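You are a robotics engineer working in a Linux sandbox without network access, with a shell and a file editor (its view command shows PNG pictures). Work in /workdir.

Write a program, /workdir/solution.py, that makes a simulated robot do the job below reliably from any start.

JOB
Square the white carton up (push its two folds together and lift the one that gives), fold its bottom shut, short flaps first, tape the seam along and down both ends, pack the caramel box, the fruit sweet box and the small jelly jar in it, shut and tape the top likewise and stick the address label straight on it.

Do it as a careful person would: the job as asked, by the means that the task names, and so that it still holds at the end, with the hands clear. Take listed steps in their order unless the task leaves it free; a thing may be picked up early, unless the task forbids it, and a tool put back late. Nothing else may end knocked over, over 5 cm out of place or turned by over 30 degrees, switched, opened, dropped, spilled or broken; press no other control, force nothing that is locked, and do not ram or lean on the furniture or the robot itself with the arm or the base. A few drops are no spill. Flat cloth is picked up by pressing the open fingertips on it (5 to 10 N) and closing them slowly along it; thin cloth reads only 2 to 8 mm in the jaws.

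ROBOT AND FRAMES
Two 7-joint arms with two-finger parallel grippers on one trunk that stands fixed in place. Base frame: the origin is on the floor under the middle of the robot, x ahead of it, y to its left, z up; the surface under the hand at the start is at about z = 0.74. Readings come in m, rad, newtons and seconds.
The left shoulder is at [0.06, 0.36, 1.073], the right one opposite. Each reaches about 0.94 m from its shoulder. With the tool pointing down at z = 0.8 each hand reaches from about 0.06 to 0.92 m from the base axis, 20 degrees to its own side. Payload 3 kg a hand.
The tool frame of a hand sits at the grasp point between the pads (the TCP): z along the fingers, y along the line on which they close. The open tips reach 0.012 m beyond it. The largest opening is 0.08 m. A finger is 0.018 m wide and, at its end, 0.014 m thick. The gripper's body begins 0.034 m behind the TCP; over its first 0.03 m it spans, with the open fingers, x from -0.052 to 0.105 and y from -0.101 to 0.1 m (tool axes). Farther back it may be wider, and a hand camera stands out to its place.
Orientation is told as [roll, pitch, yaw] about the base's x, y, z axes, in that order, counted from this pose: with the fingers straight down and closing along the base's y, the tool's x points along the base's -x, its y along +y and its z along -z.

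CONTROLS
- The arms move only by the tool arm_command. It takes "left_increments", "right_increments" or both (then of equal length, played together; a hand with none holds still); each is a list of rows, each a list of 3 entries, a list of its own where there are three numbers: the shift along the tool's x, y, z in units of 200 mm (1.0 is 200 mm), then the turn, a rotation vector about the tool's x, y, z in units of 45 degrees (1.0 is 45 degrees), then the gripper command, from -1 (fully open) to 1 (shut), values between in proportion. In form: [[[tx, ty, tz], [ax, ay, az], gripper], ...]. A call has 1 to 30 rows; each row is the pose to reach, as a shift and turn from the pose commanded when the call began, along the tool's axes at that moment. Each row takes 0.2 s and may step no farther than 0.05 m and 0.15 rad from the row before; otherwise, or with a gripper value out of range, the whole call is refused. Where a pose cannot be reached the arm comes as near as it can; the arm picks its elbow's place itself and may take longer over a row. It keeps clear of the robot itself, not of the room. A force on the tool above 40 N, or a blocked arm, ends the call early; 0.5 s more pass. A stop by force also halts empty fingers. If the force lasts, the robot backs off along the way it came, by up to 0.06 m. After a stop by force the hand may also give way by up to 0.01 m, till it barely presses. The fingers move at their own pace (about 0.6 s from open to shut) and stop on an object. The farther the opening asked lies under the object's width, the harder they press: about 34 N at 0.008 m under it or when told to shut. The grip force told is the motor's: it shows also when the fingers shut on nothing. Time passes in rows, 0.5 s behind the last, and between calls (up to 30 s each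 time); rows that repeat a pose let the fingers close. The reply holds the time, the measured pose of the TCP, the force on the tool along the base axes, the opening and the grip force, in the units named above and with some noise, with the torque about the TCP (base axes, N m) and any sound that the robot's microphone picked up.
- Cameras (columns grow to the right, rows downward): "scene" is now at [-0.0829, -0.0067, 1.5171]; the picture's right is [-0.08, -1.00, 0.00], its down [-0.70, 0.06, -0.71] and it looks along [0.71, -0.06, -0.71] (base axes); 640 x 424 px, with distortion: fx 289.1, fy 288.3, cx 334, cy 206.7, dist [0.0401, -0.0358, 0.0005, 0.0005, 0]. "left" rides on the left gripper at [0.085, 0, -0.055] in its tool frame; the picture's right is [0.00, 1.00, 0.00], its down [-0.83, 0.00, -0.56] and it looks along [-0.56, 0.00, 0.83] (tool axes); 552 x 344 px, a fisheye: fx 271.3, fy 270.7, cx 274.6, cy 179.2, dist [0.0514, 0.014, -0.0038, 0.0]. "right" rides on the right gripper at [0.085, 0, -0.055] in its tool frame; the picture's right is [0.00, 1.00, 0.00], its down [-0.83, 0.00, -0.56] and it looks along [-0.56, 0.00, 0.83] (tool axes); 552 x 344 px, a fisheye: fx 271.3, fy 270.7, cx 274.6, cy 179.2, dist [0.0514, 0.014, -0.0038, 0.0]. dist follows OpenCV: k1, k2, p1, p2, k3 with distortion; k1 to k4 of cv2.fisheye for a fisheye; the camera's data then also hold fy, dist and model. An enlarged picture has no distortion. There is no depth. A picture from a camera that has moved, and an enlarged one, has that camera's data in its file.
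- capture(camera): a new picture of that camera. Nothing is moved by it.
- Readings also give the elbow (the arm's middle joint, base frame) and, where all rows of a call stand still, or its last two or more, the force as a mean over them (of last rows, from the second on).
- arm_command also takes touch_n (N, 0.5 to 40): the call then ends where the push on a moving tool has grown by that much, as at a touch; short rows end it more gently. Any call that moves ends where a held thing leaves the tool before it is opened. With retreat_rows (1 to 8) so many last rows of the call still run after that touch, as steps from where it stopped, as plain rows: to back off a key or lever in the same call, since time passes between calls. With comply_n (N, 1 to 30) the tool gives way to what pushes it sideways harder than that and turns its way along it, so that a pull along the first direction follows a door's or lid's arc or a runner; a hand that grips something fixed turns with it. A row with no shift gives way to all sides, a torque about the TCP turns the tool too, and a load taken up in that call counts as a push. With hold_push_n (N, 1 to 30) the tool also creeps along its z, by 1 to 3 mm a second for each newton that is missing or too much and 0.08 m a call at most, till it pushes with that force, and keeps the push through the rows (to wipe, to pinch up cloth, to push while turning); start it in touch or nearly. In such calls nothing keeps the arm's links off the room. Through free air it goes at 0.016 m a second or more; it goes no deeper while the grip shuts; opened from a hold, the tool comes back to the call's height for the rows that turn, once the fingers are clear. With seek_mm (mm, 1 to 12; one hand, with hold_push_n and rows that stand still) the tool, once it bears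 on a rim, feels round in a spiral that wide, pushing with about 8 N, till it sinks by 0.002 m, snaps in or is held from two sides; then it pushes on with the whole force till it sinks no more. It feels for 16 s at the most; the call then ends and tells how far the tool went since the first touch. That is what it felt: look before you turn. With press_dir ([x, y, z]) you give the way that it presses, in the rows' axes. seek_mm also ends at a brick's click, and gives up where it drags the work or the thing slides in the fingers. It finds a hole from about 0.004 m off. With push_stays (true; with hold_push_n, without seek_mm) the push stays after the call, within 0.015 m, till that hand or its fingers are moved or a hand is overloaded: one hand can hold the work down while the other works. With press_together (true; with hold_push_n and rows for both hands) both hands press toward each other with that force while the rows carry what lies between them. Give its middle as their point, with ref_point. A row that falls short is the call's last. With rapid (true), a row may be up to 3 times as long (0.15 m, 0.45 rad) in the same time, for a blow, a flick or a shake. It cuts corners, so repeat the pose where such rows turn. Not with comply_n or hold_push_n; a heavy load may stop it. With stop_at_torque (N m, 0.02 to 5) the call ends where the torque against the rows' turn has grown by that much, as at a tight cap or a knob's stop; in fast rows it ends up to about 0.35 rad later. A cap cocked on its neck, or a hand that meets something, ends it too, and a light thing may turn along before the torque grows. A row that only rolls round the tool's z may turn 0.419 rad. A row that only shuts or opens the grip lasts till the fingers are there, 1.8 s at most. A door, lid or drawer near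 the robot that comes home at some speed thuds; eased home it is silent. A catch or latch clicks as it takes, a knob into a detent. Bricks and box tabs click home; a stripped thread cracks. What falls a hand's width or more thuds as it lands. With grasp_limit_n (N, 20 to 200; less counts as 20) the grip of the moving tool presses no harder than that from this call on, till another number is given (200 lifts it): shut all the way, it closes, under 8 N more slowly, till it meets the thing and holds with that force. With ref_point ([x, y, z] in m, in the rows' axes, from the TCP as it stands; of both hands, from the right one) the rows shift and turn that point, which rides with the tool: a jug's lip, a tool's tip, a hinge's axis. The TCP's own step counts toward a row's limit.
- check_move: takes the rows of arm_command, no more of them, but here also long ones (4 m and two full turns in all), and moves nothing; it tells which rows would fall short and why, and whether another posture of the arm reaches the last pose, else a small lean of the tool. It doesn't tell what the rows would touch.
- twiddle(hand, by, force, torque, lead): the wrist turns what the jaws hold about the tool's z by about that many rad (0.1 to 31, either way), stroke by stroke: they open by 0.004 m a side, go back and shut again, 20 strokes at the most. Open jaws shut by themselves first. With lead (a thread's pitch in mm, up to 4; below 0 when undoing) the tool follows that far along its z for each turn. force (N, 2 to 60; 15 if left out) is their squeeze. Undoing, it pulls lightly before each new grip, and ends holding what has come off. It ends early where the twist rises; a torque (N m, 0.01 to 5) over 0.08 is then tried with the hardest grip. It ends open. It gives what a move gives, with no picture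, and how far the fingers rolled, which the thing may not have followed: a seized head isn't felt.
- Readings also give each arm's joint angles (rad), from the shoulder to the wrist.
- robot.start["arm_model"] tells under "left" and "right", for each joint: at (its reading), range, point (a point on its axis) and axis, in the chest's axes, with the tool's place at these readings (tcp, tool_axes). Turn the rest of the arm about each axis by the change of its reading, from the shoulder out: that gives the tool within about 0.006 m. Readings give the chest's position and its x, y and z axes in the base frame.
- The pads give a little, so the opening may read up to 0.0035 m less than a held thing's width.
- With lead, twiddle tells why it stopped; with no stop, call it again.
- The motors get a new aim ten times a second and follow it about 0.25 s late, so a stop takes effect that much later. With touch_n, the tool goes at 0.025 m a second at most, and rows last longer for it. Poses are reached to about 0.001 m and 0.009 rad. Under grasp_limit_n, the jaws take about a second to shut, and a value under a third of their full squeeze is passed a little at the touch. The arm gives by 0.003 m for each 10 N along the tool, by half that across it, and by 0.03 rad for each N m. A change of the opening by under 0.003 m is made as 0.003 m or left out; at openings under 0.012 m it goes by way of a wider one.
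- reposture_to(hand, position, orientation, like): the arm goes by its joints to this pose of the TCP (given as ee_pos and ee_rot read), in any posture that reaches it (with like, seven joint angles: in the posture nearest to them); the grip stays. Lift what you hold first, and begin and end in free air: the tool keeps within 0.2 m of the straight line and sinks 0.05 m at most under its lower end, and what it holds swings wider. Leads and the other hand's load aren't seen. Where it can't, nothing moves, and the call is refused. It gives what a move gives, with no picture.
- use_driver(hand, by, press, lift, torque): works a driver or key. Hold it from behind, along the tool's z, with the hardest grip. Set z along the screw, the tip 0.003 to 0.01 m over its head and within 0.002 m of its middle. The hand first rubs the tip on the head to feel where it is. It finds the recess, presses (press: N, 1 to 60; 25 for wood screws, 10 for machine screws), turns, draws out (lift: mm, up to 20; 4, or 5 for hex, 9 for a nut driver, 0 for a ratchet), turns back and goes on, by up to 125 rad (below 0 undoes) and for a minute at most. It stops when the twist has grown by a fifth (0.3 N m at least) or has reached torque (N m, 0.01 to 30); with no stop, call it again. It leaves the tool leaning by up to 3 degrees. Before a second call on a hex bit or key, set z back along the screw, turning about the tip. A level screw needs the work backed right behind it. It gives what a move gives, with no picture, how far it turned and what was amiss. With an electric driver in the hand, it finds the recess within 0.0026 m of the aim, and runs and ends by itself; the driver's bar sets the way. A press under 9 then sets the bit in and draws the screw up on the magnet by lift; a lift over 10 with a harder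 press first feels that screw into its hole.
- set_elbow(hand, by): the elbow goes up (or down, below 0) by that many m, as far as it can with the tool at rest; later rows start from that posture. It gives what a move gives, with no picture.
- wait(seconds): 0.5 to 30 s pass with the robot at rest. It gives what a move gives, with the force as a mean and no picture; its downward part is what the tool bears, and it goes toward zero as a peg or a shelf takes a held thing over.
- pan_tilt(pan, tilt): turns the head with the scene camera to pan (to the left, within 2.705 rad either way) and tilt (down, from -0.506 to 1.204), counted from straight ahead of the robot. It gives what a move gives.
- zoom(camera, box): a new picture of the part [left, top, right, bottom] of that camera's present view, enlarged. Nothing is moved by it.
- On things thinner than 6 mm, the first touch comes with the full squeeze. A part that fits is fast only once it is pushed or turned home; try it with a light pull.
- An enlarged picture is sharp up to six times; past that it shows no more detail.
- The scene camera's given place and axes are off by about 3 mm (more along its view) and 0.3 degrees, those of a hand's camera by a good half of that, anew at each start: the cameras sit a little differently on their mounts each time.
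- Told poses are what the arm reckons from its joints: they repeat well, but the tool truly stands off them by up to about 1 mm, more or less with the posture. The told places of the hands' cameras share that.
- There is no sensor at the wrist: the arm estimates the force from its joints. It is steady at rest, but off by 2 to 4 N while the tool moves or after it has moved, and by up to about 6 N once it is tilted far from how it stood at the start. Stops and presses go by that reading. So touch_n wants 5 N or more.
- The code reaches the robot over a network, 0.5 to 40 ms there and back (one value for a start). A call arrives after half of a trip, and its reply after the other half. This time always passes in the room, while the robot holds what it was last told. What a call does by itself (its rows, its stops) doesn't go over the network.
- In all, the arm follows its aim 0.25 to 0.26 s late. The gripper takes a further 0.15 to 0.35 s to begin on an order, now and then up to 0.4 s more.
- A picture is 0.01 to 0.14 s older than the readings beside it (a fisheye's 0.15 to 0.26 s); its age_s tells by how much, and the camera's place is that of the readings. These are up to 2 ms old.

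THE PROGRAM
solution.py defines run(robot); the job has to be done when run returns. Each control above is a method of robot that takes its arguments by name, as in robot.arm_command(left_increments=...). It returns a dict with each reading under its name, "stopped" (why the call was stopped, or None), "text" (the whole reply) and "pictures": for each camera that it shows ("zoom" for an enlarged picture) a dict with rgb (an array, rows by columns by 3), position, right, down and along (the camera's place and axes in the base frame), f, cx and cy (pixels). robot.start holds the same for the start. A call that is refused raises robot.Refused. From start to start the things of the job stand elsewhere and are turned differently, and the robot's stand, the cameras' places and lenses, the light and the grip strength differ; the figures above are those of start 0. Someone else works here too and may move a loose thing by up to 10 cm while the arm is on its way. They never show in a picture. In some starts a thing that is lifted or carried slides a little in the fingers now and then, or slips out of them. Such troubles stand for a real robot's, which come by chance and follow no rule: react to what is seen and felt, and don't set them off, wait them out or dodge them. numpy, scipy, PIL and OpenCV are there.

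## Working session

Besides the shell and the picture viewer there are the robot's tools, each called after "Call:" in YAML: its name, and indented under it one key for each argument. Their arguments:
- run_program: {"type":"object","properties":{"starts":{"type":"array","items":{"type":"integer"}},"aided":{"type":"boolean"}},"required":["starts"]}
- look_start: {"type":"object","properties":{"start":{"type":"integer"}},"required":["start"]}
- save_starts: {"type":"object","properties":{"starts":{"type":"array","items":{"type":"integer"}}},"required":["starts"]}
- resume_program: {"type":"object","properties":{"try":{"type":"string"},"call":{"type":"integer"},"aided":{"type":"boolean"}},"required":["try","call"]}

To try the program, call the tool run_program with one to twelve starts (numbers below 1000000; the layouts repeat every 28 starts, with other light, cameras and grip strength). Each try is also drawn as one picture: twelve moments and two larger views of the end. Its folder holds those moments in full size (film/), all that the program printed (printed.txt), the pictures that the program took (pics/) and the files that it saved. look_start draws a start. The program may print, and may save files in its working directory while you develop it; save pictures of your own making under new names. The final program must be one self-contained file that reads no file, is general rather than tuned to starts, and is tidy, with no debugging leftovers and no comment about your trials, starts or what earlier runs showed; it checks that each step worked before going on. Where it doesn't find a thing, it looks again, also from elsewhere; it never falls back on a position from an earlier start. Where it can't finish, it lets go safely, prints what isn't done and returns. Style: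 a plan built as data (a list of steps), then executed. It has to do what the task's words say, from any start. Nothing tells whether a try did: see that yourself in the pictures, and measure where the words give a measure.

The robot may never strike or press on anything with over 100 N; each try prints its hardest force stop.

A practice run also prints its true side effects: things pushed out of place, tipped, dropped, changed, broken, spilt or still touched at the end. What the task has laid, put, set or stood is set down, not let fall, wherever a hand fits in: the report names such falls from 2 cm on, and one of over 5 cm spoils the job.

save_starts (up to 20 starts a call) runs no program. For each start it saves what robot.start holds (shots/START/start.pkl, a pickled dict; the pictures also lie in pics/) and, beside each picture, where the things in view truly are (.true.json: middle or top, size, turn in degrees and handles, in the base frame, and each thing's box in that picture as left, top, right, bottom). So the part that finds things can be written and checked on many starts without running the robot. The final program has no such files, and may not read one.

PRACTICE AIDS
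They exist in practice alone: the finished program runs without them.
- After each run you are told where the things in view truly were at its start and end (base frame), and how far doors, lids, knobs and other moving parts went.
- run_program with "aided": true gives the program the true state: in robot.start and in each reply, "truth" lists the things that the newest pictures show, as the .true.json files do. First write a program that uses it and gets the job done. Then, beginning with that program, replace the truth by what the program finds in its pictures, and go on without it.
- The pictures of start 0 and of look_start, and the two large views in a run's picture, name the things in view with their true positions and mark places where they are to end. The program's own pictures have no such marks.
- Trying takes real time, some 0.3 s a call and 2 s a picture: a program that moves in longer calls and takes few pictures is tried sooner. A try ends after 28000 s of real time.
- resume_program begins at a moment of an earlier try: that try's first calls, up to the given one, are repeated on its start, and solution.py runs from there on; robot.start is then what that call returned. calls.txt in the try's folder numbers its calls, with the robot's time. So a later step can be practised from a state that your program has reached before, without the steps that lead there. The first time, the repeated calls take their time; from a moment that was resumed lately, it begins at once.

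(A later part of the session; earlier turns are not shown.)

```bash
cd /workdir && cat src/a_geom.py src/c_rig.py src/e_paths.py src/h_plan.py
```

```text
from collections import Counter, namedtuple
from copy import copy
from itertools import islice, product

import cv2
import numpy as np
from scipy import ndimage
from scipy.optimize import least_squares
from scipy.spatial.transform import Rotation

# ---------------------------------------------------------------- geometry

X, Y, Z = np.eye(3)
TABLE = 0.74
HANDS = ('left', 'right')
SIDE = {'left': -1, 'right': 1}
DOWN = np.diag([-1.0, 1.0, -1.0])


class Failed(Exception):
    """A step did not work."""


def vec(*a):
    return np.array(a, float)


def sin(deg):
    return np.sin(np.radians(deg))


def cos(deg):
    return np.cos(np.radians(deg))


def norm(v):
    return np.linalg.norm(v, axis=-1)


def unit(v):
    return v / norm(v)[..., None]


def heading(v):
    return np.degrees(np.arctan2(v[1], v[0]))


def wrap(deg, period=360):
    return (deg + period / 2) % period - period / 2


def turn(axis, deg):
    return Rotation.from_rotvec(axis * np.radians(deg)).as_matrix()


def axes(z, x):
    """The frame with this z axis whose x axis is nearest to x."""
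    z = unit(z)
    x = unit(x - z * (x @ z))
    return np.stack([x, np.cross(z, x), z], 1)


def steps(a, b, size):
    return np.linspace(a, b, int(np.ceil(abs(b - a) / size)) + 1)


class Pose:
    """Place and axes of a thing, or of a tool with the opening of its jaws."""

    def __init__(self, p, R, opening=0.0):
        self.p, self.R, self.opening = np.array(p, float), R, opening

    def __add__(self, shift):
        return Pose(self.p + shift, self.R, self.opening)

    def __sub__(self, shift):
        return Pose(self.p - shift, self.R, self.opening)

    def __matmul__(self, inner):
        return Pose(self.p + self.R @ inner.p, self.R @ inner.R, inner.opening)

    def inverse(self):
        return Pose(-self.p @ self.R, self.R.T)

    def at(self, *local):
        return self.p + self.R @ vec(*local)

    def all(self, points):
        return np.array(points)[:, :3] @ self.R.T + self.p

    def jaws(self, opening):
        return Pose(self.p, self.R, opening)

    def turned(self, R, about):
        return Pose(about + R @ (self.p - about), R @ self.R, self.opening)


def laid(x, y, yaw):
    return Pose((x, y, TABLE), turn(Z, yaw))


def place_of(pose):
    return vec(*pose.p[:2], heading(pose.R[:, 0]))


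def between(poses, step=0.03, angle=0.12):
    """Evenly spaced poses through the given ones, without the first."""
    out = []
    for a, b in zip(poses, poses[1:]):
        rv = Rotation.from_matrix(a.R.T @ b.R).as_rotvec()
        n = int(max(1, np.ceil(norm(b.p - a.p) / step), np.ceil(norm(rv) / angle)))
        for k in np.arange(1, n + 1) / n:
            out.append(Pose(a.p + (b.p - a.p) * k, a.R @ Rotation.from_rotvec(rv * k).as_matrix(), b.opening))
    return out


class Box:
    """A block in the room: middle, axes and half sizes."""

    def __init__(self, c, R, half):
        self.c, self.R, self.half = np.array(c, float), R, np.array(half, float)

    def at(self, *local):
        return self.c + self.R @ vec(*local)


def distance(boxes, points):
    """How far each point is from the nearest of the boxes."""
    R = np.float32([box.R for box in boxes]).transpose(2, 0, 1)
    middle, half = np.float32([(box.c @ box.R, box.half) for box in boxes]).transpose(1, 2, 0)[..., None]
    d = np.abs(R @ np.float32(points).reshape(-1, 3).T - middle) - half
    return (np.sqrt((np.maximum(d, 0) ** 2).sum(0)) + np.minimum(d.max(0), 0)).min(0).reshape(points.shape[:-1])


def apart(a, a_radii, b, b_radii):
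    """The least gap between two sets of balls, for each row of their middles."""
    squares = np.einsum('nki,nki->nk', a, a)[:, :, None] + np.einsum('nki,nki->nk', b, b)[:, None] - 2 * a @ b.transpose(0, 2, 1)
    return (np.sqrt(np.abs(squares)) - (a_radii[:, None] + b_radii)).min((1, 2))


# ---------------------------------------------------------------- moving the robot

Way = namedtuple('Way', 'cost index track opening')
Pair = namedtuple('Pair', 'cost left right')


def other(hand):
    return HANDS[hand == 'left']


def crowding(gaps):
    """How awkward it is for the arms to work with these gaps between them."""
    return 40 * max(0, 0.04 - gaps.min()) if gaps.min() > 0.012 else np.inf


def rest(hand):
    return Pose((0.3, -SIDE[hand] * 0.52, 1.15), DOWN)


class Rig:
    """The robot, with what is known of the room round it."""

    def __init__(self, robot):
        self.robot = robot
        self.reading = robot.wait(seconds=0.5)
        self.opening = {h: self.width(h) for h in HANDS}
        self.load = {h: [] for h in HANDS}
        self.views = {}
        self.room = {'table': [Box((1.0, 0, TABLE), np.eye(3), (0.62, 1.5, 0.1))],
                     'stand': [Box((-0.15, 0, 1.0), np.eye(3), (0.15, 0.13, 0.62)),
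                               Box((0, 0, TABLE - 0.1), np.eye(3), (0.18, 0.6, 0.1))]}
        self.random = np.random.default_rng(0)
        self.seeds = np.clip(self.random.normal(Q_EASY, 1.0, (70, 7)), Q_LOW, Q_HIGH)

    def imagine(self, without=(), load=(), **things):
        """The robot in a room that lacks some things and has others, with this load in its right hand."""
        rig = copy(self)
        rig.room = {name: boxes for name, boxes in self.room.items() if name not in without} | things
        rig.load = {'left': [], 'right': list(load)}
        return rig

    def joints(self, hand):
        return np.array(self.reading[hand + '_joint angles'])

    def pose(self, hand):
        R = Rotation.from_euler('xyz', self.reading[hand + '_ee_rot']).as_matrix() @ DOWN
        return Pose(self.reading[hand + '_ee_pos'], R, self.opening[hand])

    def force(self, hand):
        return np.array(self.reading[hand + '_ft_force'])

    def torque(self, hand):
        return np.array(self.reading[hand + '_torque'])

    def width(self, hand):
        return self.reading[hand + '_grip_width']

    def play(self, paths, aimed=None, **options):
        """Runs the rows of one hand or both; tells whether they were stopped early.

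        A hand that bears on something keeps its push, unless the pose at which it was last aimed is given.
        """
        count = max(map(len, paths.values()))
        for first in range(0, count, 30):
            rows, ends = {}, {}
            for hand, path in paths.items():
                now = aimed or self.pose(hand)
                part = [path[min(i, len(path) - 1)] for i in range(first, min(count, first + 30))]
                rows[hand + '_increments'] = [
                    [(now.R.T @ (to.p - now.p) / 0.2).tolist(),
                     (Rotation.from_matrix(now.R.T @ to.R).as_rotvec(degrees=True) / 45).tolist(),
                     float(np.clip(1 - to.opening / 0.04, -1, 1))] for to in part]
                self.opening[hand], ends[hand] = part[-1].opening, part[-1].p
            aimed = aimed and part[-1]
            self.reading = self.robot.arm_command(**rows, **options)
            if self.reading['stopped']:
                return True
            if 'out of reach' in self.reading['text'] and max(norm(self.pose(hand).p - ends[hand]) for hand in ends) > 0.012:
                raise Failed('an arm cannot follow its path')
        return False

    def move(self, hand, *poses, step=0.02, **options):
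        return self.play({hand: between([self.pose(hand), *poses], step)}, **options)

    def move_both(self, goals, step=0.02, **options):
        return self.play({h: between([self.pose(h), goals[h]], step) for h in goals}, **options)

    def retrace(self, paths, count):
        """Takes the hands back along their paths, by so many poses at most."""
        nearest = {hand: np.argmin([norm(pose.p - self.pose(hand).p) for pose in path]) for hand, path in paths.items()}
        self.play({hand: between([self.pose(hand), *path[nearest[hand]::-1][1:count]]) for hand, path in paths.items()})

    def jaws(self, hand, opening, **options):
        if opening != self.opening[hand]:
            self.play({hand: [self.pose(hand).jaws(opening)]}, **options)

    def fitted(self, hand, path, way):
        """The path, shifted along this way so that it begins level with the hand."""
        return [pose + way * ((self.pose(hand).p - path[0].p) @ way) for pose in path]

    def press(self, hand, path, way, force, **options):
        """Follows the path while pushing this way with this force."""
        return self.play({hand: path}, hold_push_n=force, press_dir=(way @ self.pose(hand).R).tolist(), **options)

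    def balls(self, hand, Q, opening=None):
        fingers = finger_balls(self.opening[hand] if opening is None else opening)
        return body(hand, Q, fingers + self.load[hand])

    def gaps(self, points, ignore=()):
        """How far each point is from the nearest thing in the room."""
        return distance([box for name in self.room if name not in ignore for box in self.room[name]], points)

    def hand_gap(self, hand, poses, ignore=()):
        """The least gap between the hand with its load and the room at these poses."""
        balls = np.vstack([HAND_BALLS, finger_balls(poses[0].opening) + self.load[hand]])
        return (self.gaps(np.array([pose.all(balls) for pose in poses]), ignore) - balls[:, 3]).min()

    def clearance(self, hand, Q, ignore=(), opening=None):
        """For each row of joint angles, the least gap between this arm and anything else."""
        middles, radii = self.balls(hand, Q, opening)
        gaps = [(self.gaps(middles[:, FOOT:], ignore) - radii[FOOT:]).min(1),
                apart(middles[:, WRIST:], radii[WRIST:], middles[:, :FOOT + 1], radii[:FOOT + 1]) - 0.02]
        if 'arm' not in ignore:
            gaps.append(apart(middles, radii, *self.balls(other(hand), self.joints(other(hand))[None])) - 0.01)
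        return np.min(gaps, 0)

    def ways(self, hand, paths, ignore=(), dislike=0.0):
        """Postures in which the arm can follow one of the paths, best first; later paths are disliked by so much each."""
        found = []
        for index, path in enumerate(paths):
            if dislike and found and found[0].cost < dislike * index + 0.1:
                break
            poses = path[:1] + between(path, 0.04, 0.15)
            if self.hand_gap(hand, poses, ignore) < 0:
                continue
            Q = stances(hand, path[0], np.vstack([self.joints(hand), self.seeds]))
            if not len(Q):
                continue
            tracks, miss = follow(hand, poses, Q)
            for track in tracks[miss < 1e-3]:
                middles, radii = body(hand, track)
                arm = self.gaps(middles[:, FOOT:FLANGE]) - radii[FOOT:FLANGE]
                links = arm[:, :WRIST - FOOT].min()
                if links > 0.012 and arm.min() > 0 and self.clearance(hand, track, ignore, path[0].opening).min() > 0:
                    moves = norm(np.diff(track, axis=0))
                    cost = (0.1 * norm(track - Q_EASY).mean() + 0.05 * (moves.sum() + norm(track[0] - self.joints(hand)))
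                            + np.maximum(0, moves - 0.4).sum() + 3 * max(0, 0.3 - slack(track).min())
                            + 10 * max(0, 0.07 - links, 0.03 - arm.min()) + dislike * index)
                    found.append(Way(cost, index, track, path[0].opening))
            found.sort(key=lambda way: way.cost)
        return found

    def pairs(self, paths, ignore=()):
        """Ways for the left and the right arm that keep clear of each other, best first."""
        sides = []
        for hand in HANDS:
            ways = self.ways(hand, paths[hand], ['arm', *ignore])
            ways = [way for index in range(len(paths[hand])) for way in [w for w in ways if w.index == index][:16:2]]
            sides.append([(way, *self.balls(hand, way.track[np.linspace(0, len(way.track) - 1, 20).astype(int)], way.opening))
                          for way in ways])
        found = [Pair(left.cost + right.cost + crowding(apart(*a, *b)), left, right) for (left, *a), (right, *b) in product(*sides)]
        return sorted((pair for pair in found if pair.cost < np.inf), key=lambda pair: pair.cost)

    def route(self, hand, goal):
        """Joint angles by way of which the arm gets to the goal through free air."""
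        start = self.joints(hand)
        ends = self.clearance(hand, np.array([start, goal])) - 0.002

        def free(a, b):
            Q = np.linspace(a, b, int(np.abs(b - a).max() / 0.04) + 2)
            need = np.minimum(ends[0] + 0.04 * norm(Q - start), ends[1] + 0.04 * norm(Q - goal))
            return (self.clearance(hand, Q) > np.minimum(0.03, need)).all()

        if free(start, goal):
            return [goal]
        trees = [[[start]], [[goal]]]
        for i in range(600):
            share = self.random.uniform(-0.2, 1.2)
            via = np.clip(self.random.normal(start + share * (goal - start), min(0.8, 0.15 + i / 200)), Q_LOW + 0.05, Q_HIGH - 0.05)
            if self.clearance(hand, via[None])[0] < 0.03:
                continue
            joined = []
            for tree in trees:
                nearest = sorted(tree[1:], key=lambda branch: norm(branch[-1] - via))[:2]
                branch = next((b for b in tree[:1] + nearest if free(b[-1], via)), None)
                if branch:
                    tree.append(branch + [via])
                    joined.append(branch)
            if len(joined) == 2:
                return joined[0][1:] + [via] + joined[1][::-1]
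        return None

    def swing(self, hand, goal):
        start = self.joints(hand)
        for q in np.linspace(start, goal, int(np.abs(goal - start)[:6].max() / 0.7) + 2)[1:]:
            to = tool_pose(hand, q)
            self.reading = self.robot.reposture_to(
                hand=hand, position=to.p.tolist(), like=q.tolist(),
                orientation=Rotation.from_matrix(to.R @ DOWN).as_euler('xyz').tolist())
            if self.reading['stopped']:
                raise Failed('the %s arm met something' % hand)

    def travel(self, hand, goal):
        """Takes the arm to these joint angles; tells whether it got there."""
        route = self.route(hand, goal)
        try:
            for q in route or []:
                self.swing(hand, q)
        except self.robot.Refused:
            return False
        return bool(route)

    def approach(self, hand, paths, ignore=(), dislike=0.0):
        """Takes the hand to the beginning of the path that suits the arm best, and tells which one that is."""
        for way in self.ways(hand, paths, ignore, dislike)[:12:2]:
            if self.travel(hand, way.track[0]):
                self.jaws(hand, way.opening)
                return way.index
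        raise Failed('the %s arm finds no way there' % hand)

    def approach_both(self, paths, ignore=()):
        """Takes each hand to the beginning of one of its paths, and gives these paths."""
        for pair in self.pairs(paths, ignore)[:20:5]:
            ways = pair._asdict()
            order = sorted(HANDS, key=lambda h: -self.clearance(h, ways[h].track[:1], ignore)[0])
< truncated lines 366-367 >
...])
            if all(self.travel(hand, ways[hand].track[0]) for hand in order):
                chosen = {hand: paths[hand][ways[hand].index] for hand in HANDS}
                self.move_both({hand: chosen[hand][0] for hand in HANDS})
                return chosen
        raise Failed('the arms find no way there together')

    def park(self, *hands):
        for hand in hands:
            goal = rest(hand).jaws(self.opening[hand])
            if norm(self.pose(hand).p - goal.p) > 0.02:
                self.approach(hand, [[goal], [goal + Z * 0.1 + Y * SIDE[hand] * 0.1]], dislike=2)

    def view(self, camera, around=None):
        """A new picture; an enlarged one if points are given that it should show."""
        (a, a_size), (b, b_size) = (self.balls(hand, self.joints(hand)[None]) for hand in HANDS)
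        parts = np.vstack([a[0], b[0]]), np.hstack([a_size, b_size])
        if around is None:
            self.views[camera] = View(self.robot.capture(camera=camera)['pictures'][camera], *parts)
            return self.views[camera]
        height, width, _ = self.views[camera].rgb.shape
        x, y = self.views[camera].pixels(np.array(around))
        box = np.clip([x.min(), y.min(), x.max(), y.max()], 0, [width, height] * 2).astype(int)
        return View(self.robot.zoom(camera=camera, box=box.tolist())['pictures']['zoom'], *parts)


# ---------------------------------------------------------------- paths of the hands

TIP, TIP_HALF, TIP_THICK = 0.012, 0.0088, 0.014
GUN_GRIP = Pose((-0.041, -0.018, 0.029), axes(vec(sin(25), 0, -cos(25)), X), 0.045)
GUN_ROLLER, GUN_HUB = vec(0.141, -0.05, 0.029), vec(0.037, 0.008, 0.054)
GUN_BALLS = [*((0.037 + 0.026 * cos(a), 0.008 + 0.026 * sin(a), 0.029, 0.034) for a in range(0, 360, 72)),
             (0.125, -0.04, 0.029, 0.03), (-0.138, -0.018, 0.029, 0.02), (-0.1, -0.018, 0.029, 0.02)]
ROLLER, TAIL = 0.0125, 0.055    # the roller's radius; how far the tape runs down each end
ROLLER_TORQUE = 0.6    # what the wrist bears while the roller presses the tape on
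PUSH_GIVE, TWIST_GIVE = 0.0004, 2.5    # how far arm and grip yield: m for each N, degrees for each N m
LABEL_ASIDE = 0.042    # how far from the seam the label's middle lies


def leaning(toward, deg, camera):
    """Tool axes with the fingers down and the wrist leaning toward a level direction."""
    return axes(-Z * cos(deg) - toward * sin(deg), camera)


def tip_at(point, R, way, opening=0.0):
    """The hand whose fingertips, pressing this way, just touch the point."""
    return Pose(point - R @ vec(np.sign(R[:, 0] @ way) * TIP_HALF, 0, TIP), R, opening)


def drag_paths(pose, goal, point, opening=0.06):
    """The open fingertips come down on this point of a thing and take it to the goal."""
    touches = [tip_at(vec(*point), leaning(out, lean, -out), -Z, opening)
               for lean in (0, 25) for a in range(0, 360, 45) for out in [turn(Z, a) @ X]]
    return [[pose @ t + Z * 0.16, pose @ t + Z * 0.003, goal @ t + Z * 0.003, goal @ t + Z * 0.16] for t in touches]


def backstop(flat, lean):
    """The left hand at the left fold of the flat carton."""
    u = flat.R[:, 0]
    return tip_at(flat.at(FOLDS[0] - 0.026, 0, 0), leaning(-u, lean, -u), -Z)


def lifted_fold(flat, angle):
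    """The right hand at the right fold, with the short wall raised so far."""
    u = flat.R[:, 0]
    return tip_at(flat.at(LONG + 2 * WIDE * cos(angle), 0, CARD + 2 * WIDE * sin(angle)), leaning(u, 25, -u), -u)


def opening_paths(flat):
    before, aside = lifted_fold(flat, 2.4) + flat.R[:, 0] * 0.012, backstop(flat, 21) - flat.R[:, 0] * 0.2 + Z * 0.15
    return {'left': [[backstop(flat, 8) + Z * 0.1, backstop(flat, 8) + Z * 0.003, *[backstop(flat, 21) + Z * 0.003] * 9, aside]],
            'right': [[before + Z * 0.1, before + Z * 0.003, *(lifted_fold(flat, a) for a in steps(8, 134, 8))]]}


def on_tube(flat, angle, toward):
    """The open hand on the upper wall of the lying carton."""
    out = turn(Z, toward) @ flat.R[:, 0]
    return tip_at(flat.at(0.095 + 2 * WIDE * cos(angle), 0, 2 * CARD + 2 * WIDE * sin(angle)), leaning(out, 10, out), -Z, 0.06)


def stand_up_path(flat, angle, goal, hand, slant):
    """Pinches the upper flap of the lying carton and stands the carton at the goal with that flap up."""
    u, w, _ = flat.R.T
    middle = flat.at(WIDE * cos(angle), 0, CARD + WIDE * sin(angle))
    pinch = Pose(flat.at(2 * WIDE * cos(angle), 0.02 - HIGH - FLAP, 1.5 * CARD + 2 * WIDE * sin(angle)),
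                 turn(Z, SIDE[hand] * slant) @ axes(w, SIDE[hand] * u), 0.04)
    shift, swing = vec(*goal[:2], TABLE + HIGH + FLAP) - middle, wrap(goal[2] - heading(u))
    carry = [pinch.jaws(0).turned(turn(Z, swing * k) @ turn(u, -90 * k), middle) + shift * k + Z * (0.085 - 0.05 * k ** 4)
             for k in steps(0, 1, 0.04)]
    return [pinch - w * 0.06, pinch, *carry, carry[-1] - Z * 0.03]


def stand_up_paths(flat, angle, goal, hand):
    return [stand_up_path(flat, angle, goal, hand, slant) for slant in (0, 15, -15)]


def on_flap(hinge, out, angle, reach, R, corners):
    """The open hand with these corners of its fingertips on the outside of a flap that is folded so far."""
    along, normal = Z * cos(angle) - out * sin(angle), out * cos(angle) + Z * sin(angle)
    corners = np.array(corners) @ R.T
    return Pose(hinge + along * (reach - corners.mean(0) @ along) + normal * (CARD / 2 - (corners @ normal).min()), R, 0.08)


def short_flap_path(carton, hand, camera):
    out = SIDE[hand] * carton.u
    R = leaning(out, 10, camera * carton.w)
    inward = -np.sign(R[:, 1] @ out)
    hinge = carton.at(SIDE[hand] * (LONG + CARD / 2), -camera * 0.026, -1.5 * CARD)
    arc = [on_flap(hinge, out, a, np.interp(a, [90, 130, 160], [0.05, 0.042, 0.034]), R,
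                   [(0, inward * y, TIP) for y in (0.04, 0.04 + TIP_THICK)]) for a in steps(0, 180, 5)]
    return [arc[0] + out * 0.025] + arc


def short_flap_paths(carton):
    return {hand: [short_flap_path(carton, hand, camera) for camera in (1, -1)] for hand in HANDS}


def long_flap_path(carton, hand, lean, camera):
    out = -SIDE[hand] * carton.w
    R = leaning(out, lean, camera * out)
    arc = [on_flap(carton.at(0, 0, -CARD / 2) + out * (WIDE + CARD / 2), out, a, 0.047, R, [(x, 0, TIP) for x in (-TIP_HALF, TIP_HALF)])
           for a in steps(0, 92, 5)]
    return [arc[0] + out * 0.025] + arc


def long_flap_paths(carton):
    return {hand: [long_flap_path(carton, hand, *style) for style in ((0, 1), (15, 1), (30, 1), (45, -1))] for hand in HANDS}


def straddle_path(carton):
    """The open left hand comes down on both long flaps."""
    hold = tip_at(carton.at(-0.08, 0, 0), leaning(-carton.u, 20, -carton.u), -Z, 0.08)
    return [hold + Z * 0.08, hold]


def steady_paths(carton):
    """The left hand comes down on the far edge of the top, beside the gun's way."""
    holds = [tip_at(carton.at(along, 0.068, 0), leaning(out, lean, camera * out), -Z, 0.045)
             for along, toward, lean, camera in ((-0.08, 0, 15, 1), (-0.08, 0, 35, 1), (-0.08, 0, 60, -1), (-0.08, 30, 60, -1),
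                                                 (0.04, 0, 15, 1), (0.04, 30, 65, -1))
             for out in [turn(Z, toward) @ carton.w]]
    return [[hold + Z * 0.025, hold] for hold in holds]


def tape_legs(carton, grip):
    """The gun hand's way: to the right wall, up it, on to the top, along the seam, down the left wall to the cut, and off."""
    def gun(along, height, tilt, facing=None):
        roller, R = carton.at(along, 0, height), axes(-carton.w, carton.u * cos(tilt) - Z * sin(tilt))
        hand = Pose(roller - R @ GUN_ROLLER, R) @ grip.jaws(0)
        if facing is None:
            return hand
        way = -carton.u * cos(facing) - Z * sin(facing)
        lever = np.cross(roller - hand.p, way) @ carton.w
        force = ROLLER_TORQUE / max(abs(lever), 0.07)
        return hand.turned(turn(carton.w, TWIST_GIVE * lever * force), hand.p) + way * PUSH_GIVE * force

    wall, top = LONG + CARD + ROLLER, ROLLER
    return [[gun(wall + 0.03, -TAIL, 115), gun(wall + 0.006, -TAIL, 115)],
            [gun(wall, -TAIL, 115, 0), gun(wall, -0.002, 115, 0), gun(wall - 0.005, top + 0.002, 115), gun(LONG, top + 0.002, 115)],
            [gun(LONG, top, 115, 90), gun(0.04, top, 115, 90), gun(0.04, top + 0.001, 115)],
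            [*(gun(0.04 - 0.13 * k, top, 115 - 80 * k, 90) for k in steps(0, 1, 0.034)), gun(-LONG - 0.008, top, 35, 90),
             gun(-wall - 0.008, 0.007, 35), gun(-wall - 0.008, -0.005, 35)],
            [gun(-wall, -0.005, 35, 180), *(gun(-wall, -TAIL, tilt, 180) for tilt in steps(35, 60, 2))],
            [gun(-wall - 0.035, -TAIL, 60)]]


def flip_keys(carton, out):
    """The middle of the grip on the short wall that faces this way, and gap, rise, slant and roll through a flip."""
    wall = carton.pose.p - Z * (CARD / 2 + HIGH + 0.014) + out * (LONG + CARD)
    up, down = TABLE + 0.18 - wall[2], TABLE + CARD / 2 + HIGH + 0.014 - wall[2]
    return wall, ([(0.025, 0, 18, 0)] + [(0, up * k, 18 * (1 - k), 0) for k in steps(0, 1, 0.125)]
                  + [(0, up, 0, roll) for roll in steps(5, 180, 5)]
                  + [(0, up + (down - up) * k, 25 * k, 180) for k in steps(0.1, 1, 0.1)] + [(0.03, down, 25, 180)])


def driver_path(carton, sense):
    """The open left hand, which turns the carton over."""
    wall, keys = flip_keys(carton, -carton.u)
    level = Pose(wall - carton.u * TIP, axes(carton.u, -Z), 0.08)
    return [level.turned(turn(carton.u, sense * roll), wall).turned(turn(carton.w, slant), wall + Z * TIP_HALF)
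            - carton.u * gap + Z * rise for gap, rise, slant, roll in keys]


def pivot_path(carton, swing):
    """The shut right hand, on one corner of whose fingers the carton turns."""
    u = carton.u
    wall, keys = flip_keys(carton, u)
    R = turn(u, swing) @ turn(Z, -8) @ leaning(u, 43, u)
    pivot = tip_at(wall + Z * 0.009, R, -u) + R[:, 1] * np.sign(R[:, 1] @ u) * TIP_THICK
    return [pivot + u * gap + Z * rise for gap, rise, _, _ in keys]


def flip_paths(carton):
    return {'left': [driver_path(carton, sense) for sense in (1, -1)], 'right': [pivot_path(carton, swing) for swing in (0, 20, -20, 35)]}


def goods_grip(name, pitch=0, roll=0, offset=0.0, play=0.02):
    _, width, height = GOODS[name]
    return Pose((offset, 0, height - (0.005 if name == JAR else 0.002)), turn(X, roll) @ turn(Y, pitch) @ DOWN, width + play)


# Where each of the goods goes on the carton's floor, how far it is tilted on the way so that the hand fits in, and its grip.
Berth = namedtuple('Berth', 'place tilt detour grip')
BERTHS = {CARAMEL: Berth((0.029, 0.035, 90), -11, 0, goods_grip(CARAMEL, offset=-0.008)),
          FRUIT: Berth((-0.036, -0.026, -90), 20, -0.006, goods_grip(FRUIT)),
          JAR: Berth((0.02, -0.046, -90), -9, 0.006, goods_grip(JAR, pitch=-22))}


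def packing_path(carton, name, grip):
    place, tilt, detour, _ = BERTHS[name]
    rest = laid(*carton.place) @ Pose((*place[:2], 2 * CARD), turn(Z, place[2]))
    goal = (rest @ grip.jaws(0)).turned(turn(carton.w, tilt), rest.p + carton.u * np.sign(tilt) * GOODS[name][1] / 2)
    entry, aside = goal + carton.u * detour, -0.012 * rest.R[:, 0]
    return [entry + aside + Z * 0.24, entry + aside + Z * 0.17, entry + Z * 0.15, entry + Z * 0.008, goal + Z * 0.007, goal]


# Ways to pinch the label: the side on which the hand's camera is, and how far the hand is turned in the plane of its pads.
PINCHES = [(side, swivel) for swivel in (0, 30, -30, 50) for side in (1, -1)]


def pinching(slope, style):
    """Tool axes with which the label runs down from the pads at this slope."""
    return axes(vec(cos(slope), 0, -sin(slope)), style[0] * Y) @ turn(Y, style[1])


def pinch_path(label, style):
    """The open fingers go round the free end of the label and lift it; shut, they draw it off the feeder."""
    pinch = label @ Pose((-0.048, 0, 0.077), pinching(35, style), 0.03)
    return [pinch + label.R @ vec(x, 0, z) for x, z in ((-0.06, 0.11), (-0.04, 0.01), (0, 0), (0.004, 0.016), (-0.06, 0.11))]


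def label_path(goal, style):
    """Lays the label, far end first, so that its middle comes to lie at the goal."""
    def down(angle):
        return vec(cos(angle), 0, -sin(angle))

    lay = [goal @ Pose(0.055 * X - 0.038 * (down(far) + down(middle)) - 0.029 * down(near), pinching(near, style))
           for far, middle, near in ((53, 48, 35), (25, 48, 45), (0, 40, 52), (0, 20, 58), (0, 4, 62))]
    return [lay[0] + Z * 0.05, *lay, lay[-1] - goal.R @ (0.05 * down(62) + 0.025 * X)]


def label_paths(carton, style):
    return [label_path(carton.pose @ Pose((0, LABEL_ASIDE, 0), turn(Z, yaw)), style) for yaw in (0, 180)]


# ---------------------------------------------------------------- the plan
# Each step: what it is, how it is done, and how many steps to go back if it fails.

Step = namedtuple('Step', 'what action back arguments', defaults=(0, ()))
PLAN = [
    Step('look the table over', survey),
    Step('choose where to work', plan_places, 1),
    Step('set the goods aside', clear_goods),
    Step('set the tape gun aside', park_gun),
    Step('slide the flat carton between the hands', slide_carton),
    Step('open the carton', open_carton, 1),
    Step('square the carton', square_carton),
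    Step('stand the carton bottom up', stand_carton_up, 1),
    Step('fold the short bottom flaps', fold_short_flaps),
    Step('fold the long bottom flaps', fold_long_flaps, 1),
    Step('take the tape gun', take_gun),
    Step('tape the bottom', tape_seam, 1),
    Step('put the tape gun down', put_gun),
    Step('check the bottom tape', check_tape, 3),
    Step('turn the carton upright', flip_carton),
    Step('pack the caramel box', pack, 0, [CARAMEL]),
    Step('pack the fruit sweet box', pack, 0, [FRUIT]),
    Step('pack the jelly jar', pack, 0, [JAR]),
    Step('fold the short top flaps', fold_short_flaps),
    Step('fold the long top flaps', fold_long_flaps, 1),
    Step('take the tape gun again', take_gun),
    Step('tape the top', tape_seam, 1),
    Step('put the tape gun down again', put_gun),
    Step('check the top tape', check_tape, 3),
    Step('slide the parcel aside', shift_parcel),
    Step('fetch the tape gun', fetch_gun),
    Step('slide the tape gun back', return_gun),
    Step('take the label', take_label),
    Step('stick the label on', stick_label),
    Step('press the label down', press_label),
]
TRIES = 3


def run(robot):
    job, at = Job(robot), 0
    while at < len(PLAN):
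        step = PLAN[at]
        try:
            step.action(job, *step.arguments)
            at += 1
        except (Failed, robot.Refused) as why:
            print('Could not %s: %s.' % (step.what, why))
            job.failures[step.action] += 1
            job.back_off()
            if job.failures[step.action] >= TRIES:
                print('Not done: %s.' % '; '.join(step.what for step in PLAN[at:]))
                return
            at -= step.back
```

```bash
cd /workdir && cat src/b_arm.py src/f_job.py; cat dev/mk.sh
```

```text
# ---------------------------------------------------------------- arm model
# The links are those of the right arm; the left arm is its mirror image.

LINKS = [(0, 0, 0), (0, 0, -1), (0, 0.316, 1), (0.0825, 0, 1), (-0.0825, 0.384, -1), (0, 0, 1), (0.088, 0, 1)]
Q_LOW = vec(-2.862, -1.728, -2.862, 0.47, -2.862, -0.576, -3.648)
Q_HIGH = vec(2.862, 1.728, 2.862, 3.037, 2.862, 3.124, 2.077)
Q_SIGN = vec(1, 1, 1, -1, 1, -1, 1)
Q_ZERO = vec(0, 0, 0, 0, 0, np.pi, 0)
Q_EASY = vec(0.2, 0.3, 0.1, 1.9, 0.0, 1.1, -0.3)
SHOULDER = vec(0.06, -0.36, 1.0732)
FLIP = {'left': vec(1, -1, 1), 'right': vec(1, 1, 1)}

# Balls that cover the arm: link, middle in its frame, radius.
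ARM_BALLS = [(0, 0, 0, -0.25, 0.1), (0, 0, 0, -0.13, 0.075), (0, 0, -0.06, 0, 0.065), (0, 0, 0.06, 0, 0.065),
             (2, 0, 0, -0.2, 0.065), (2, 0, 0, -0.1, 0.06), (2, 0.08, 0.06, 0, 0.06), (3, 0, 0, 0.06, 0.06),
             (3, 0, 0, 0, 0.06), (3, -0.08, 0.08, 0, 0.06), (4, 0, 0, -0.22, 0.06), (4, 0, 0.045, -0.17, 0.05),
             (4, 0, 0.08, -0.11, 0.035), (4, 0, 0.09, -0.06, 0.035), (4, 0, 0.07, 0, 0.056), (5, 0, 0, 0, 0.052),
             (5, 0.045, 0.02, 0, 0.055), (5, 0.088, 0.035, 0, 0.048), (5, 0.088, -0.01, 0, 0.05),
             (6, 0, 0, 0.075, 0.046), (6, 0.04, 0.04, 0.08, 0.03)]
HAND_BALLS = np.array(
    [(x, y, z, 0.016) for y in np.linspace(-0.086, 0.086, 7)
     for x, z in ((-0.008, -0.05), (0.008, -0.05), (-0.016, -0.085), (0.016, -0.085))]
    + [(0.085, 0, -0.057, 0.021), (0.055, 0, -0.08, 0.012), (-0.04, 0, -0.055, 0.015), (-0.04, 0, -0.075, 0.015)])
FOOT = 4        # the first balls stand on the trunk
WRIST = 14      # the first ball of the wrist
FLANGE = 17     # the first ball that stays with the tool in any posture


def chain(Q):
    """Origins and axes of the seven links and the tool, for each row of joint angles."""
    n = len(Q)
    p, R = np.tile(SHOULDER, (n, 1)), np.tile(np.eye(3), (n, 1, 1))
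    ps, Rs = [], []
    for (a, d, s), t in zip(LINKS, (Q_ZERO + Q_SIGN * Q).T):
        x, y, z = R[..., 0], R[..., 1], R[..., 2]
        if s:
            y, z = s * z, -s * y
        c, sn = np.cos(t)[:, None], np.sin(t)[:, None]
        p, R = p + a * x + d * z, np.stack([c * x + sn * y, c * y - sn * x, z], -1)
        ps.append(p)
        Rs.append(R)
    return np.stack(ps + [p + 0.207 * R[..., 2]], 1), np.stack(Rs + [R * vec(-1, -1, 1)], 1)


def tool_pose(hand, q):
    p, R = chain(q[None])
    f = FLIP[hand]
    return Pose(p[0, 7] * f, R[0, 7] * np.outer(f, f))


def jacobian(p, R):
    z = R[:, :7, :, 2] * Q_SIGN[:, None]
    return np.concatenate([np.cross(z, p[:, 7:] - p[:, :7]), 0.3 * z], 2)


def slack(Q):
    return np.minimum(Q - Q_LOW, Q_HIGH - Q).min(-1)


def solve(hand, pose, Q, rounds=6):
    """From each row of Q, the nearest joint angles that reach the pose, and by how much they miss."""
    f = FLIP[hand]
    goal_p, goal_R = pose.p * f, pose.R * np.outer(f, f)
    for i in range(rounds + 1):
        p, R = chain(Q)
        twist = Rotation.from_matrix(goal_R @ R[:, 7].transpose(0, 2, 1)).as_rotvec()
        error = np.hstack([goal_p - p[:, 7], 0.3 * twist])
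        if i == rounds or norm(error).max() < 2e-4:
            return Q, norm(error)
        Jt = jacobian(p, R)
        for _ in range(2):
            dq = (Jt @ np.linalg.solve(Jt.transpose(0, 2, 1) @ Jt + 1e-4 * np.eye(6), error[..., None]))[..., 0]
            stuck = ((Q <= Q_LOW) & (dq < 0)) | ((Q >= Q_HIGH) & (dq > 0))
            if not stuck.any():
                break
            Jt = Jt * ~stuck[..., None]
        Q = np.clip(Q + dq / np.maximum(1, np.abs(dq).max(1, keepdims=True) / 0.5), Q_LOW, Q_HIGH)


def follow(hand, poses, Q):
    """Joint angles along the poses from each row of Q, and the worst miss of each."""
    track, worst = [], np.zeros(len(Q))
    for pose in poses:
        Q, miss = solve(hand, pose, Q, 4)
        track.append(Q)
        worst = np.maximum(worst, miss)
    return np.stack(track, 1), worst


def stances(hand, pose, seeds):
    """Closely spaced joint angles that all put the tool at this pose."""
    Q, miss = solve(hand, pose, seeds, 25)
    found = np.zeros((0, 7))
    for _ in range(12):
        known = len(found)
        for q in Q[miss < 5e-4]:
            if (norm(found - q) > 0.14).all():
                found = np.vstack([found, q])
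        if len(found) == known:
            break
        idle = 0.18 * np.linalg.svd(jacobian(*chain(found[known:])))[0][..., 6]
        Q, miss = solve(hand, pose, np.clip(np.vstack([found[known:] + idle, found[known:] - idle]), Q_LOW, Q_HIGH))
    return found


def body(hand, Q, extra=()):
    """Middles and radii of the balls that cover arm and hand, and of more that ride on the tool."""
    p, R = chain(Q)
    on_tool = np.vstack([HAND_BALLS, *extra])
    balls = np.vstack([ARM_BALLS, np.insert(on_tool, 0, 7, axis=1)])
    link = balls[:, 0].astype(int)
    return (p[:, link] + np.einsum('nkij,kj->nki', R[:, link], balls[:, 1:4])) * FLIP[hand], balls[:, 4]


def finger_balls(opening):
    return [(0, s * (opening / 2 + y), z, r) for s in (-1, 1) for y, z, r in ((0.007, 0.002, 0.011), (0.013, -0.02, 0.014))]


# ---------------------------------------------------------------- finding and handling things

BOTTOM_UP, UPRIGHT = 2 * HIGH + FLAP + CARD / 2, 2 * HIGH + CARD    # heights of the carton

# What can be carried: its width in the jaws, the grip that it bears, the turn after which it looks the same, balls that cover it.
Load = namedtuple('Load', 'width force period balls')
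LOADS = {name: Load(width - 0.002, 20, 30 if name == JAR else 180,
                    [(x, 0, height / 2 + 0.008, width / 2 + 0.006) for x in np.linspace(-1, 1, 3) * (length - width) / 2])
         for name, (length, width, height) in GOODS.items()}
LOADS['tape gun'] = Load(0.022, 200, 360, GUN_BALLS)


def carried(balls, grip):
    return [(*grip.inverse().at(*ball[:3]), ball[3]) for ball in balls]


class Job:
    """What is known of the things on the table, and the ways of finding and handling them."""

    def __init__(self, robot):
        self.rig = Rig(robot)
        self.places = {}
        self.carton = None
        self.held = {}
        self.layout = None
        self.pinch = None
        self.failures = Counter()

    def note(self, name, place):
        self.places[name] = vec(*place)
        self.rig.room[name] = placed(THINGS[name].blocks, laid(*place))

    def note_tube(self, x, y, yaw, angle):
        self.places['tube'] = vec(x, y, yaw, angle)
        self.rig.room['carton'] = placed([block((-0.135, 0.13 + 2 * WIDE * max(0, cos(angle))), (-0.14, 0.14), (0, 0.18))], laid(x, y, yaw))

    def note_carton(self, place, height, short=0.0, long=0.0):
        self.carton = Carton(place, height, short, long)
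        self.rig.room['carton'] = self.carton.blocks()

    def find(self, name, views, area, sure=0.45):
        """Looks for a thing within an area of these views; tells whether it is there."""
        thing = THINGS[name]
        others = [box for n in THINGS if n not in (name, 'table') for box in self.rig.room.get(n, [])]
        place, score, view = max(((*spot(view, thing.outline, area, thing.yaws, thing.cell, others), view) for view in views),
                                 key=lambda found: found[1])
        place, share = fit([view], lambda *at: thing.outline.moved(laid(*at)), place, vec(0.01, 0.01, 5))
        self.log('find', name, place, score, share)
        if score < sure or share < 0.4:
            return False
        self.note(name, place)
        return True

    def log(self, *words):
        pass

    def search(self, *names):
        """Looks for things all over the table: with the head first, then with the hands."""
        rig = self.rig
        rig.park(*HANDS)
        whole = rig.view('scene')
        if 'table' not in self.places and not self.find('table', [whole], Box((0.88, 0, 0), np.eye(3), (0.2, 0.4, 0)), 0.3):
            raise Failed('the table is not to be seen')
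        table = laid(*self.places['table'])
        for name in names:
            rig.room.pop(name, None)

        def vantages():
            yield [whole] + [rig.view('scene', [table.at(*p) for p in oblong(0.33, 0.45, 0, -0.07, y)]) for y in (0.25, -0.25)]
            for y in (0.45, 0.15, -0.15, -0.45):
                hand = HANDS[y < 0]
                self.aim(hand, table.at(-0.15, y, 0), 0.4)
                yield [rig.view(hand)]

        for views in vantages():
            names = [name for name in names if not self.find(name, views, Box(
                table.at(0.1 if name == 'leaflet' else -0.1, 0, 0), table.R, (0.16 if name == 'leaflet' else 0.28, 0.68, 0)))]
            if not names:
                return
        raise Failed('the %s is not to be seen' % names[0])

    def aim(self, hand, target, far):
        """Points a hand's camera down at the target."""
        outs = [turn(Z, -SIDE[hand] * a) @ X for a in (140, 110, 170, 80)]
        self.rig.approach(hand, [[Pose(target + out * (0.56 * far - 0.085) + Z * (0.83 * far - 0.055), axes(-Z, out), 0.08)]
                                 for out in outs], dislike=0.15)

    def reach_for(self, hand, name, paths, dislike=0.0):
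        """Takes the hand to a thing and looks at it from there, till it lies as expected; gives the path that was chosen."""
        for _ in range(4):
            expected = self.places[name]
            index = self.rig.approach(hand, paths(laid(*expected)), [name], dislike)
            if not self.find(name, [self.rig.view(hand)], Box((*expected[:2], 0), np.eye(3), (0.13, 0.13, 0))):
                self.search(name)
                continue
            swing = wrap(self.places[name][2] - expected[2], 180) * (name != JAR)
            self.note(name, (*self.places[name][:2], expected[2] + swing))
            if norm(self.places[name][:2] - expected[:2]) < 0.025 and abs(swing) < 8:
                return index, paths(laid(*self.places[name]))[index]
        raise Failed('the %s does not stay where it is' % name)

    def sight(self, hands=HANDS):
        """Measures where the standing carton is."""
        rig = self.rig
        for _ in range(3):
            carton = self.carton
            for hand in sorted(hands, key=lambda hand: norm(rig.pose(hand).p - carton.pose.p)):
                self.aim(hand, carton.at(0, 0, -0.03), 0.4)
            views = [rig.view(hand) for hand in hands]
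            values, share = fit(views, carton.panels, [*carton.place, 0, 0, 0, 0, 0], vec(0.02, 0.02, 8, 4, 4, 4, 4, 4), 0.024)
            self.log('sight', values, share)
            if share > 0.6:
                self.note_carton(values[:3], carton.height, carton.short, carton.long)
                return views
            rig.park(*HANDS)
            self.note_carton(hunt(rig.view('scene'), carton.panels, carton.place), carton.height, carton.short, carton.long)
        raise Failed('the carton does not stand as it should')

    def confirm(self, views):
        """Makes sure from these views that the carton still stands where it was measured, and gives its place in them."""
        values, share = fit(views, self.carton.panels, [*self.carton.place, 0, 0, 0, 0, 0], vec(0.005, 0.005, 2, 4, 4, 4, 4, 4), 0.012)
        self.log('confirm', values, share)
        if share < 0.3 or norm(values[:2] - self.carton.place[:2]) > 0.012:
            raise Failed('the carton has moved')
        return values[:3]

    def close_in(self, paths):
        """Takes both hands to the carton; gives the path that each of them is to follow."""
        self.sight()
        chosen = self.rig.approach_both(paths(self.carton), ['carton'])
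        self.confirm([self.rig.view(camera) for camera in (*HANDS, 'scene')])
        return chosen

    def lower(self, hand, goal, beyond=0.0, force=8):
        """Lowers the hand to the goal or till it touches; tells how far above the goal it ended."""
        rig = self.rig
        if rig.pose(hand).p[2] < goal.p[2] + 0.012 or not rig.move(hand, goal + Z * 0.01, step=0.005, touch_n=12):
            rig.move(hand, goal - Z * beyond, step=0.002, touch_n=force)
        return rig.pose(hand).p[2] - goal.p[2]

    def rise(self, hand, by):
        self.rig.move(hand, self.rig.pose(hand) + Z * by)

    def drag(self, hand, path, force):
        """Presses the fingertips on a thing and slides it along over the table."""
        rig, (_, start, end, away) = self.rig, path
        rig.move(hand, start + Z * 0.015)
        self.lower(hand, start, 0.012, 6)
        rig.press(hand, [rig.pose(hand)] * 4, -Z, force)
        rig.press(hand, between([rig.pose(hand), *rig.fitted(hand, [end], Z)], 0.006, 0.03), -Z, force)
        rig.move(hand, away)

    def slide(self, hand, name, goal, point, force):
        """Drags a thing by this point of it till it lies at the goal."""
        for tried in range(5):
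            _, path = self.reach_for(hand, name, lambda pose: drag_paths(pose, laid(*goal), point), 0.02)
            if norm(path[2].p - path[1].p) < 0.008 + 0.002 * tried and abs(wrap(self.places[name][2] - goal[2])) < 3 + tried:
                return
            self.drag(hand, path, force)
            self.note(name, goal)
        raise Failed('the %s does not slide along' % name)

    def take(self, hand, name, grips, dislike=0.0, skews=(0,)):
        """Picks a thing up with one of these grips; jaws that come down askew turn it as they shut."""
        rig, (width, force, period, balls) = self.rig, LOADS[name]
        choices = [(grip, grip.turned(turn(Z, spin + skew), 0).jaws(0.08 if skew else grip.opening))
                   for skew in skews for grip in grips for spin in range(0, 360, period)]
        for _ in range(4):
            index, (over, grip) = self.reach_for(hand, name, lambda pose: [[above(pose @ g), pose @ g] for _, g in choices], dislike)
            rig.move(hand, over, between([over, grip], 0.011)[4])
            if self.lower(hand, grip) < 0.004:
                rig.jaws(hand, 0, grasp_limit_n=force)
                if abs(rig.width(hand) - width) < 0.007:
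                    rig.move(hand, grip.jaws(0) + Z * 0.01, over.jaws(0), step=0.01)
                    if abs(rig.width(hand) - width) < 0.007:
                        del rig.room[name]
                        self.held[hand] = name, choices[index][0]
                        rig.load[hand] = carried(balls, choices[index][0])
                        return
            rig.jaws(hand, grip.opening)
            rig.move(hand, over)
        raise Failed('the %s cannot be gripped' % name)

    def check_hold(self, hand):
        name, _ = self.held[hand]
        self.rig.view(hand)
        if abs(self.rig.width(hand) - LOADS[name].width) > 0.01:
            self.let_go(hand, 0.08)
            self.search(name)
            raise Failed('the %s has slipped out of the hand' % name)

    def back_off(self):
        """Lifts the hands clear of whatever they are near."""
        rig = self.rig
        for hand in sorted(HANDS, key=lambda hand: -rig.pose(hand).p[2]):
            for _ in range(6):
                if rig.clearance(hand, rig.joints(hand)[None], ['arm'])[0] < 0.02:
                    rig.move(hand, rig.pose(hand) + Z * 0.05, step=0.005, touch_n=15)

    def let_go(self, hand, opening):
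        self.rig.jaws(hand, opening)
        self.rig.load[hand] = []
        del self.held[hand]

    def put(self, hand, places):
        """Sets what the hand holds down at one of these places on the table."""
        name, grip = self.held[hand]
        paths = [[above(goal), goal + Z * 0.012] for place in places for goal in [laid(*place) @ grip.jaws(0)]]
        index = self.rig.approach(hand, paths, dislike=0.02)
        over, near = paths[index]
        self.check_hold(hand)
        self.rig.move(hand, near, step=0.01)
        self.lower(hand, near - Z * 0.012, 0.001)
        self.let_go(hand, grip.opening)
        self.note(name, places[index])
        self.rig.move(hand, over.jaws(grip.opening))


def above(grip):
    """Where a hand waits before it goes to this grip."""
    return grip + unit(Z - grip.R[:, 2]) * 0.1


#!/bin/bash
# mk.sh LAST [run-prefix step [extra file]] : dev build; resumes before that step of that run
cd /workdir; { cat src/[a-y]*.py dev/dbg.py; echo "_LAST = ${1:-99}"; echo "_LOUD = ${LOUD:-0}"; } > solution.py
if [ -n "$2" ] && [ "$2" != - ]; then python3 - $2 $3 <<'P'
import sys,glob,pickle,base64,zlib
d=glob.glob('runs/%s*'%sys.argv[1])[0]; b=open('%s/state%s.pkl'%(d,sys.argv[2]),'rb').read(); st=pickle.loads(b)
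open('solution.py','a').write('_STATE = %r\n'%base64.b64encode(zlib.compress(b)).decode())
print('resume',d[5:],st['n'],'t',st['t'],[l for l in open(d+'/calls.txt').read().split('\n') if l.startswith('%d '%st['n'])])
P
else echo "_STATE = None" >> solution.py; fi
[ -n "$4" ] && cat $4 >> solution.py; python3 -m py_compile solution.py
```

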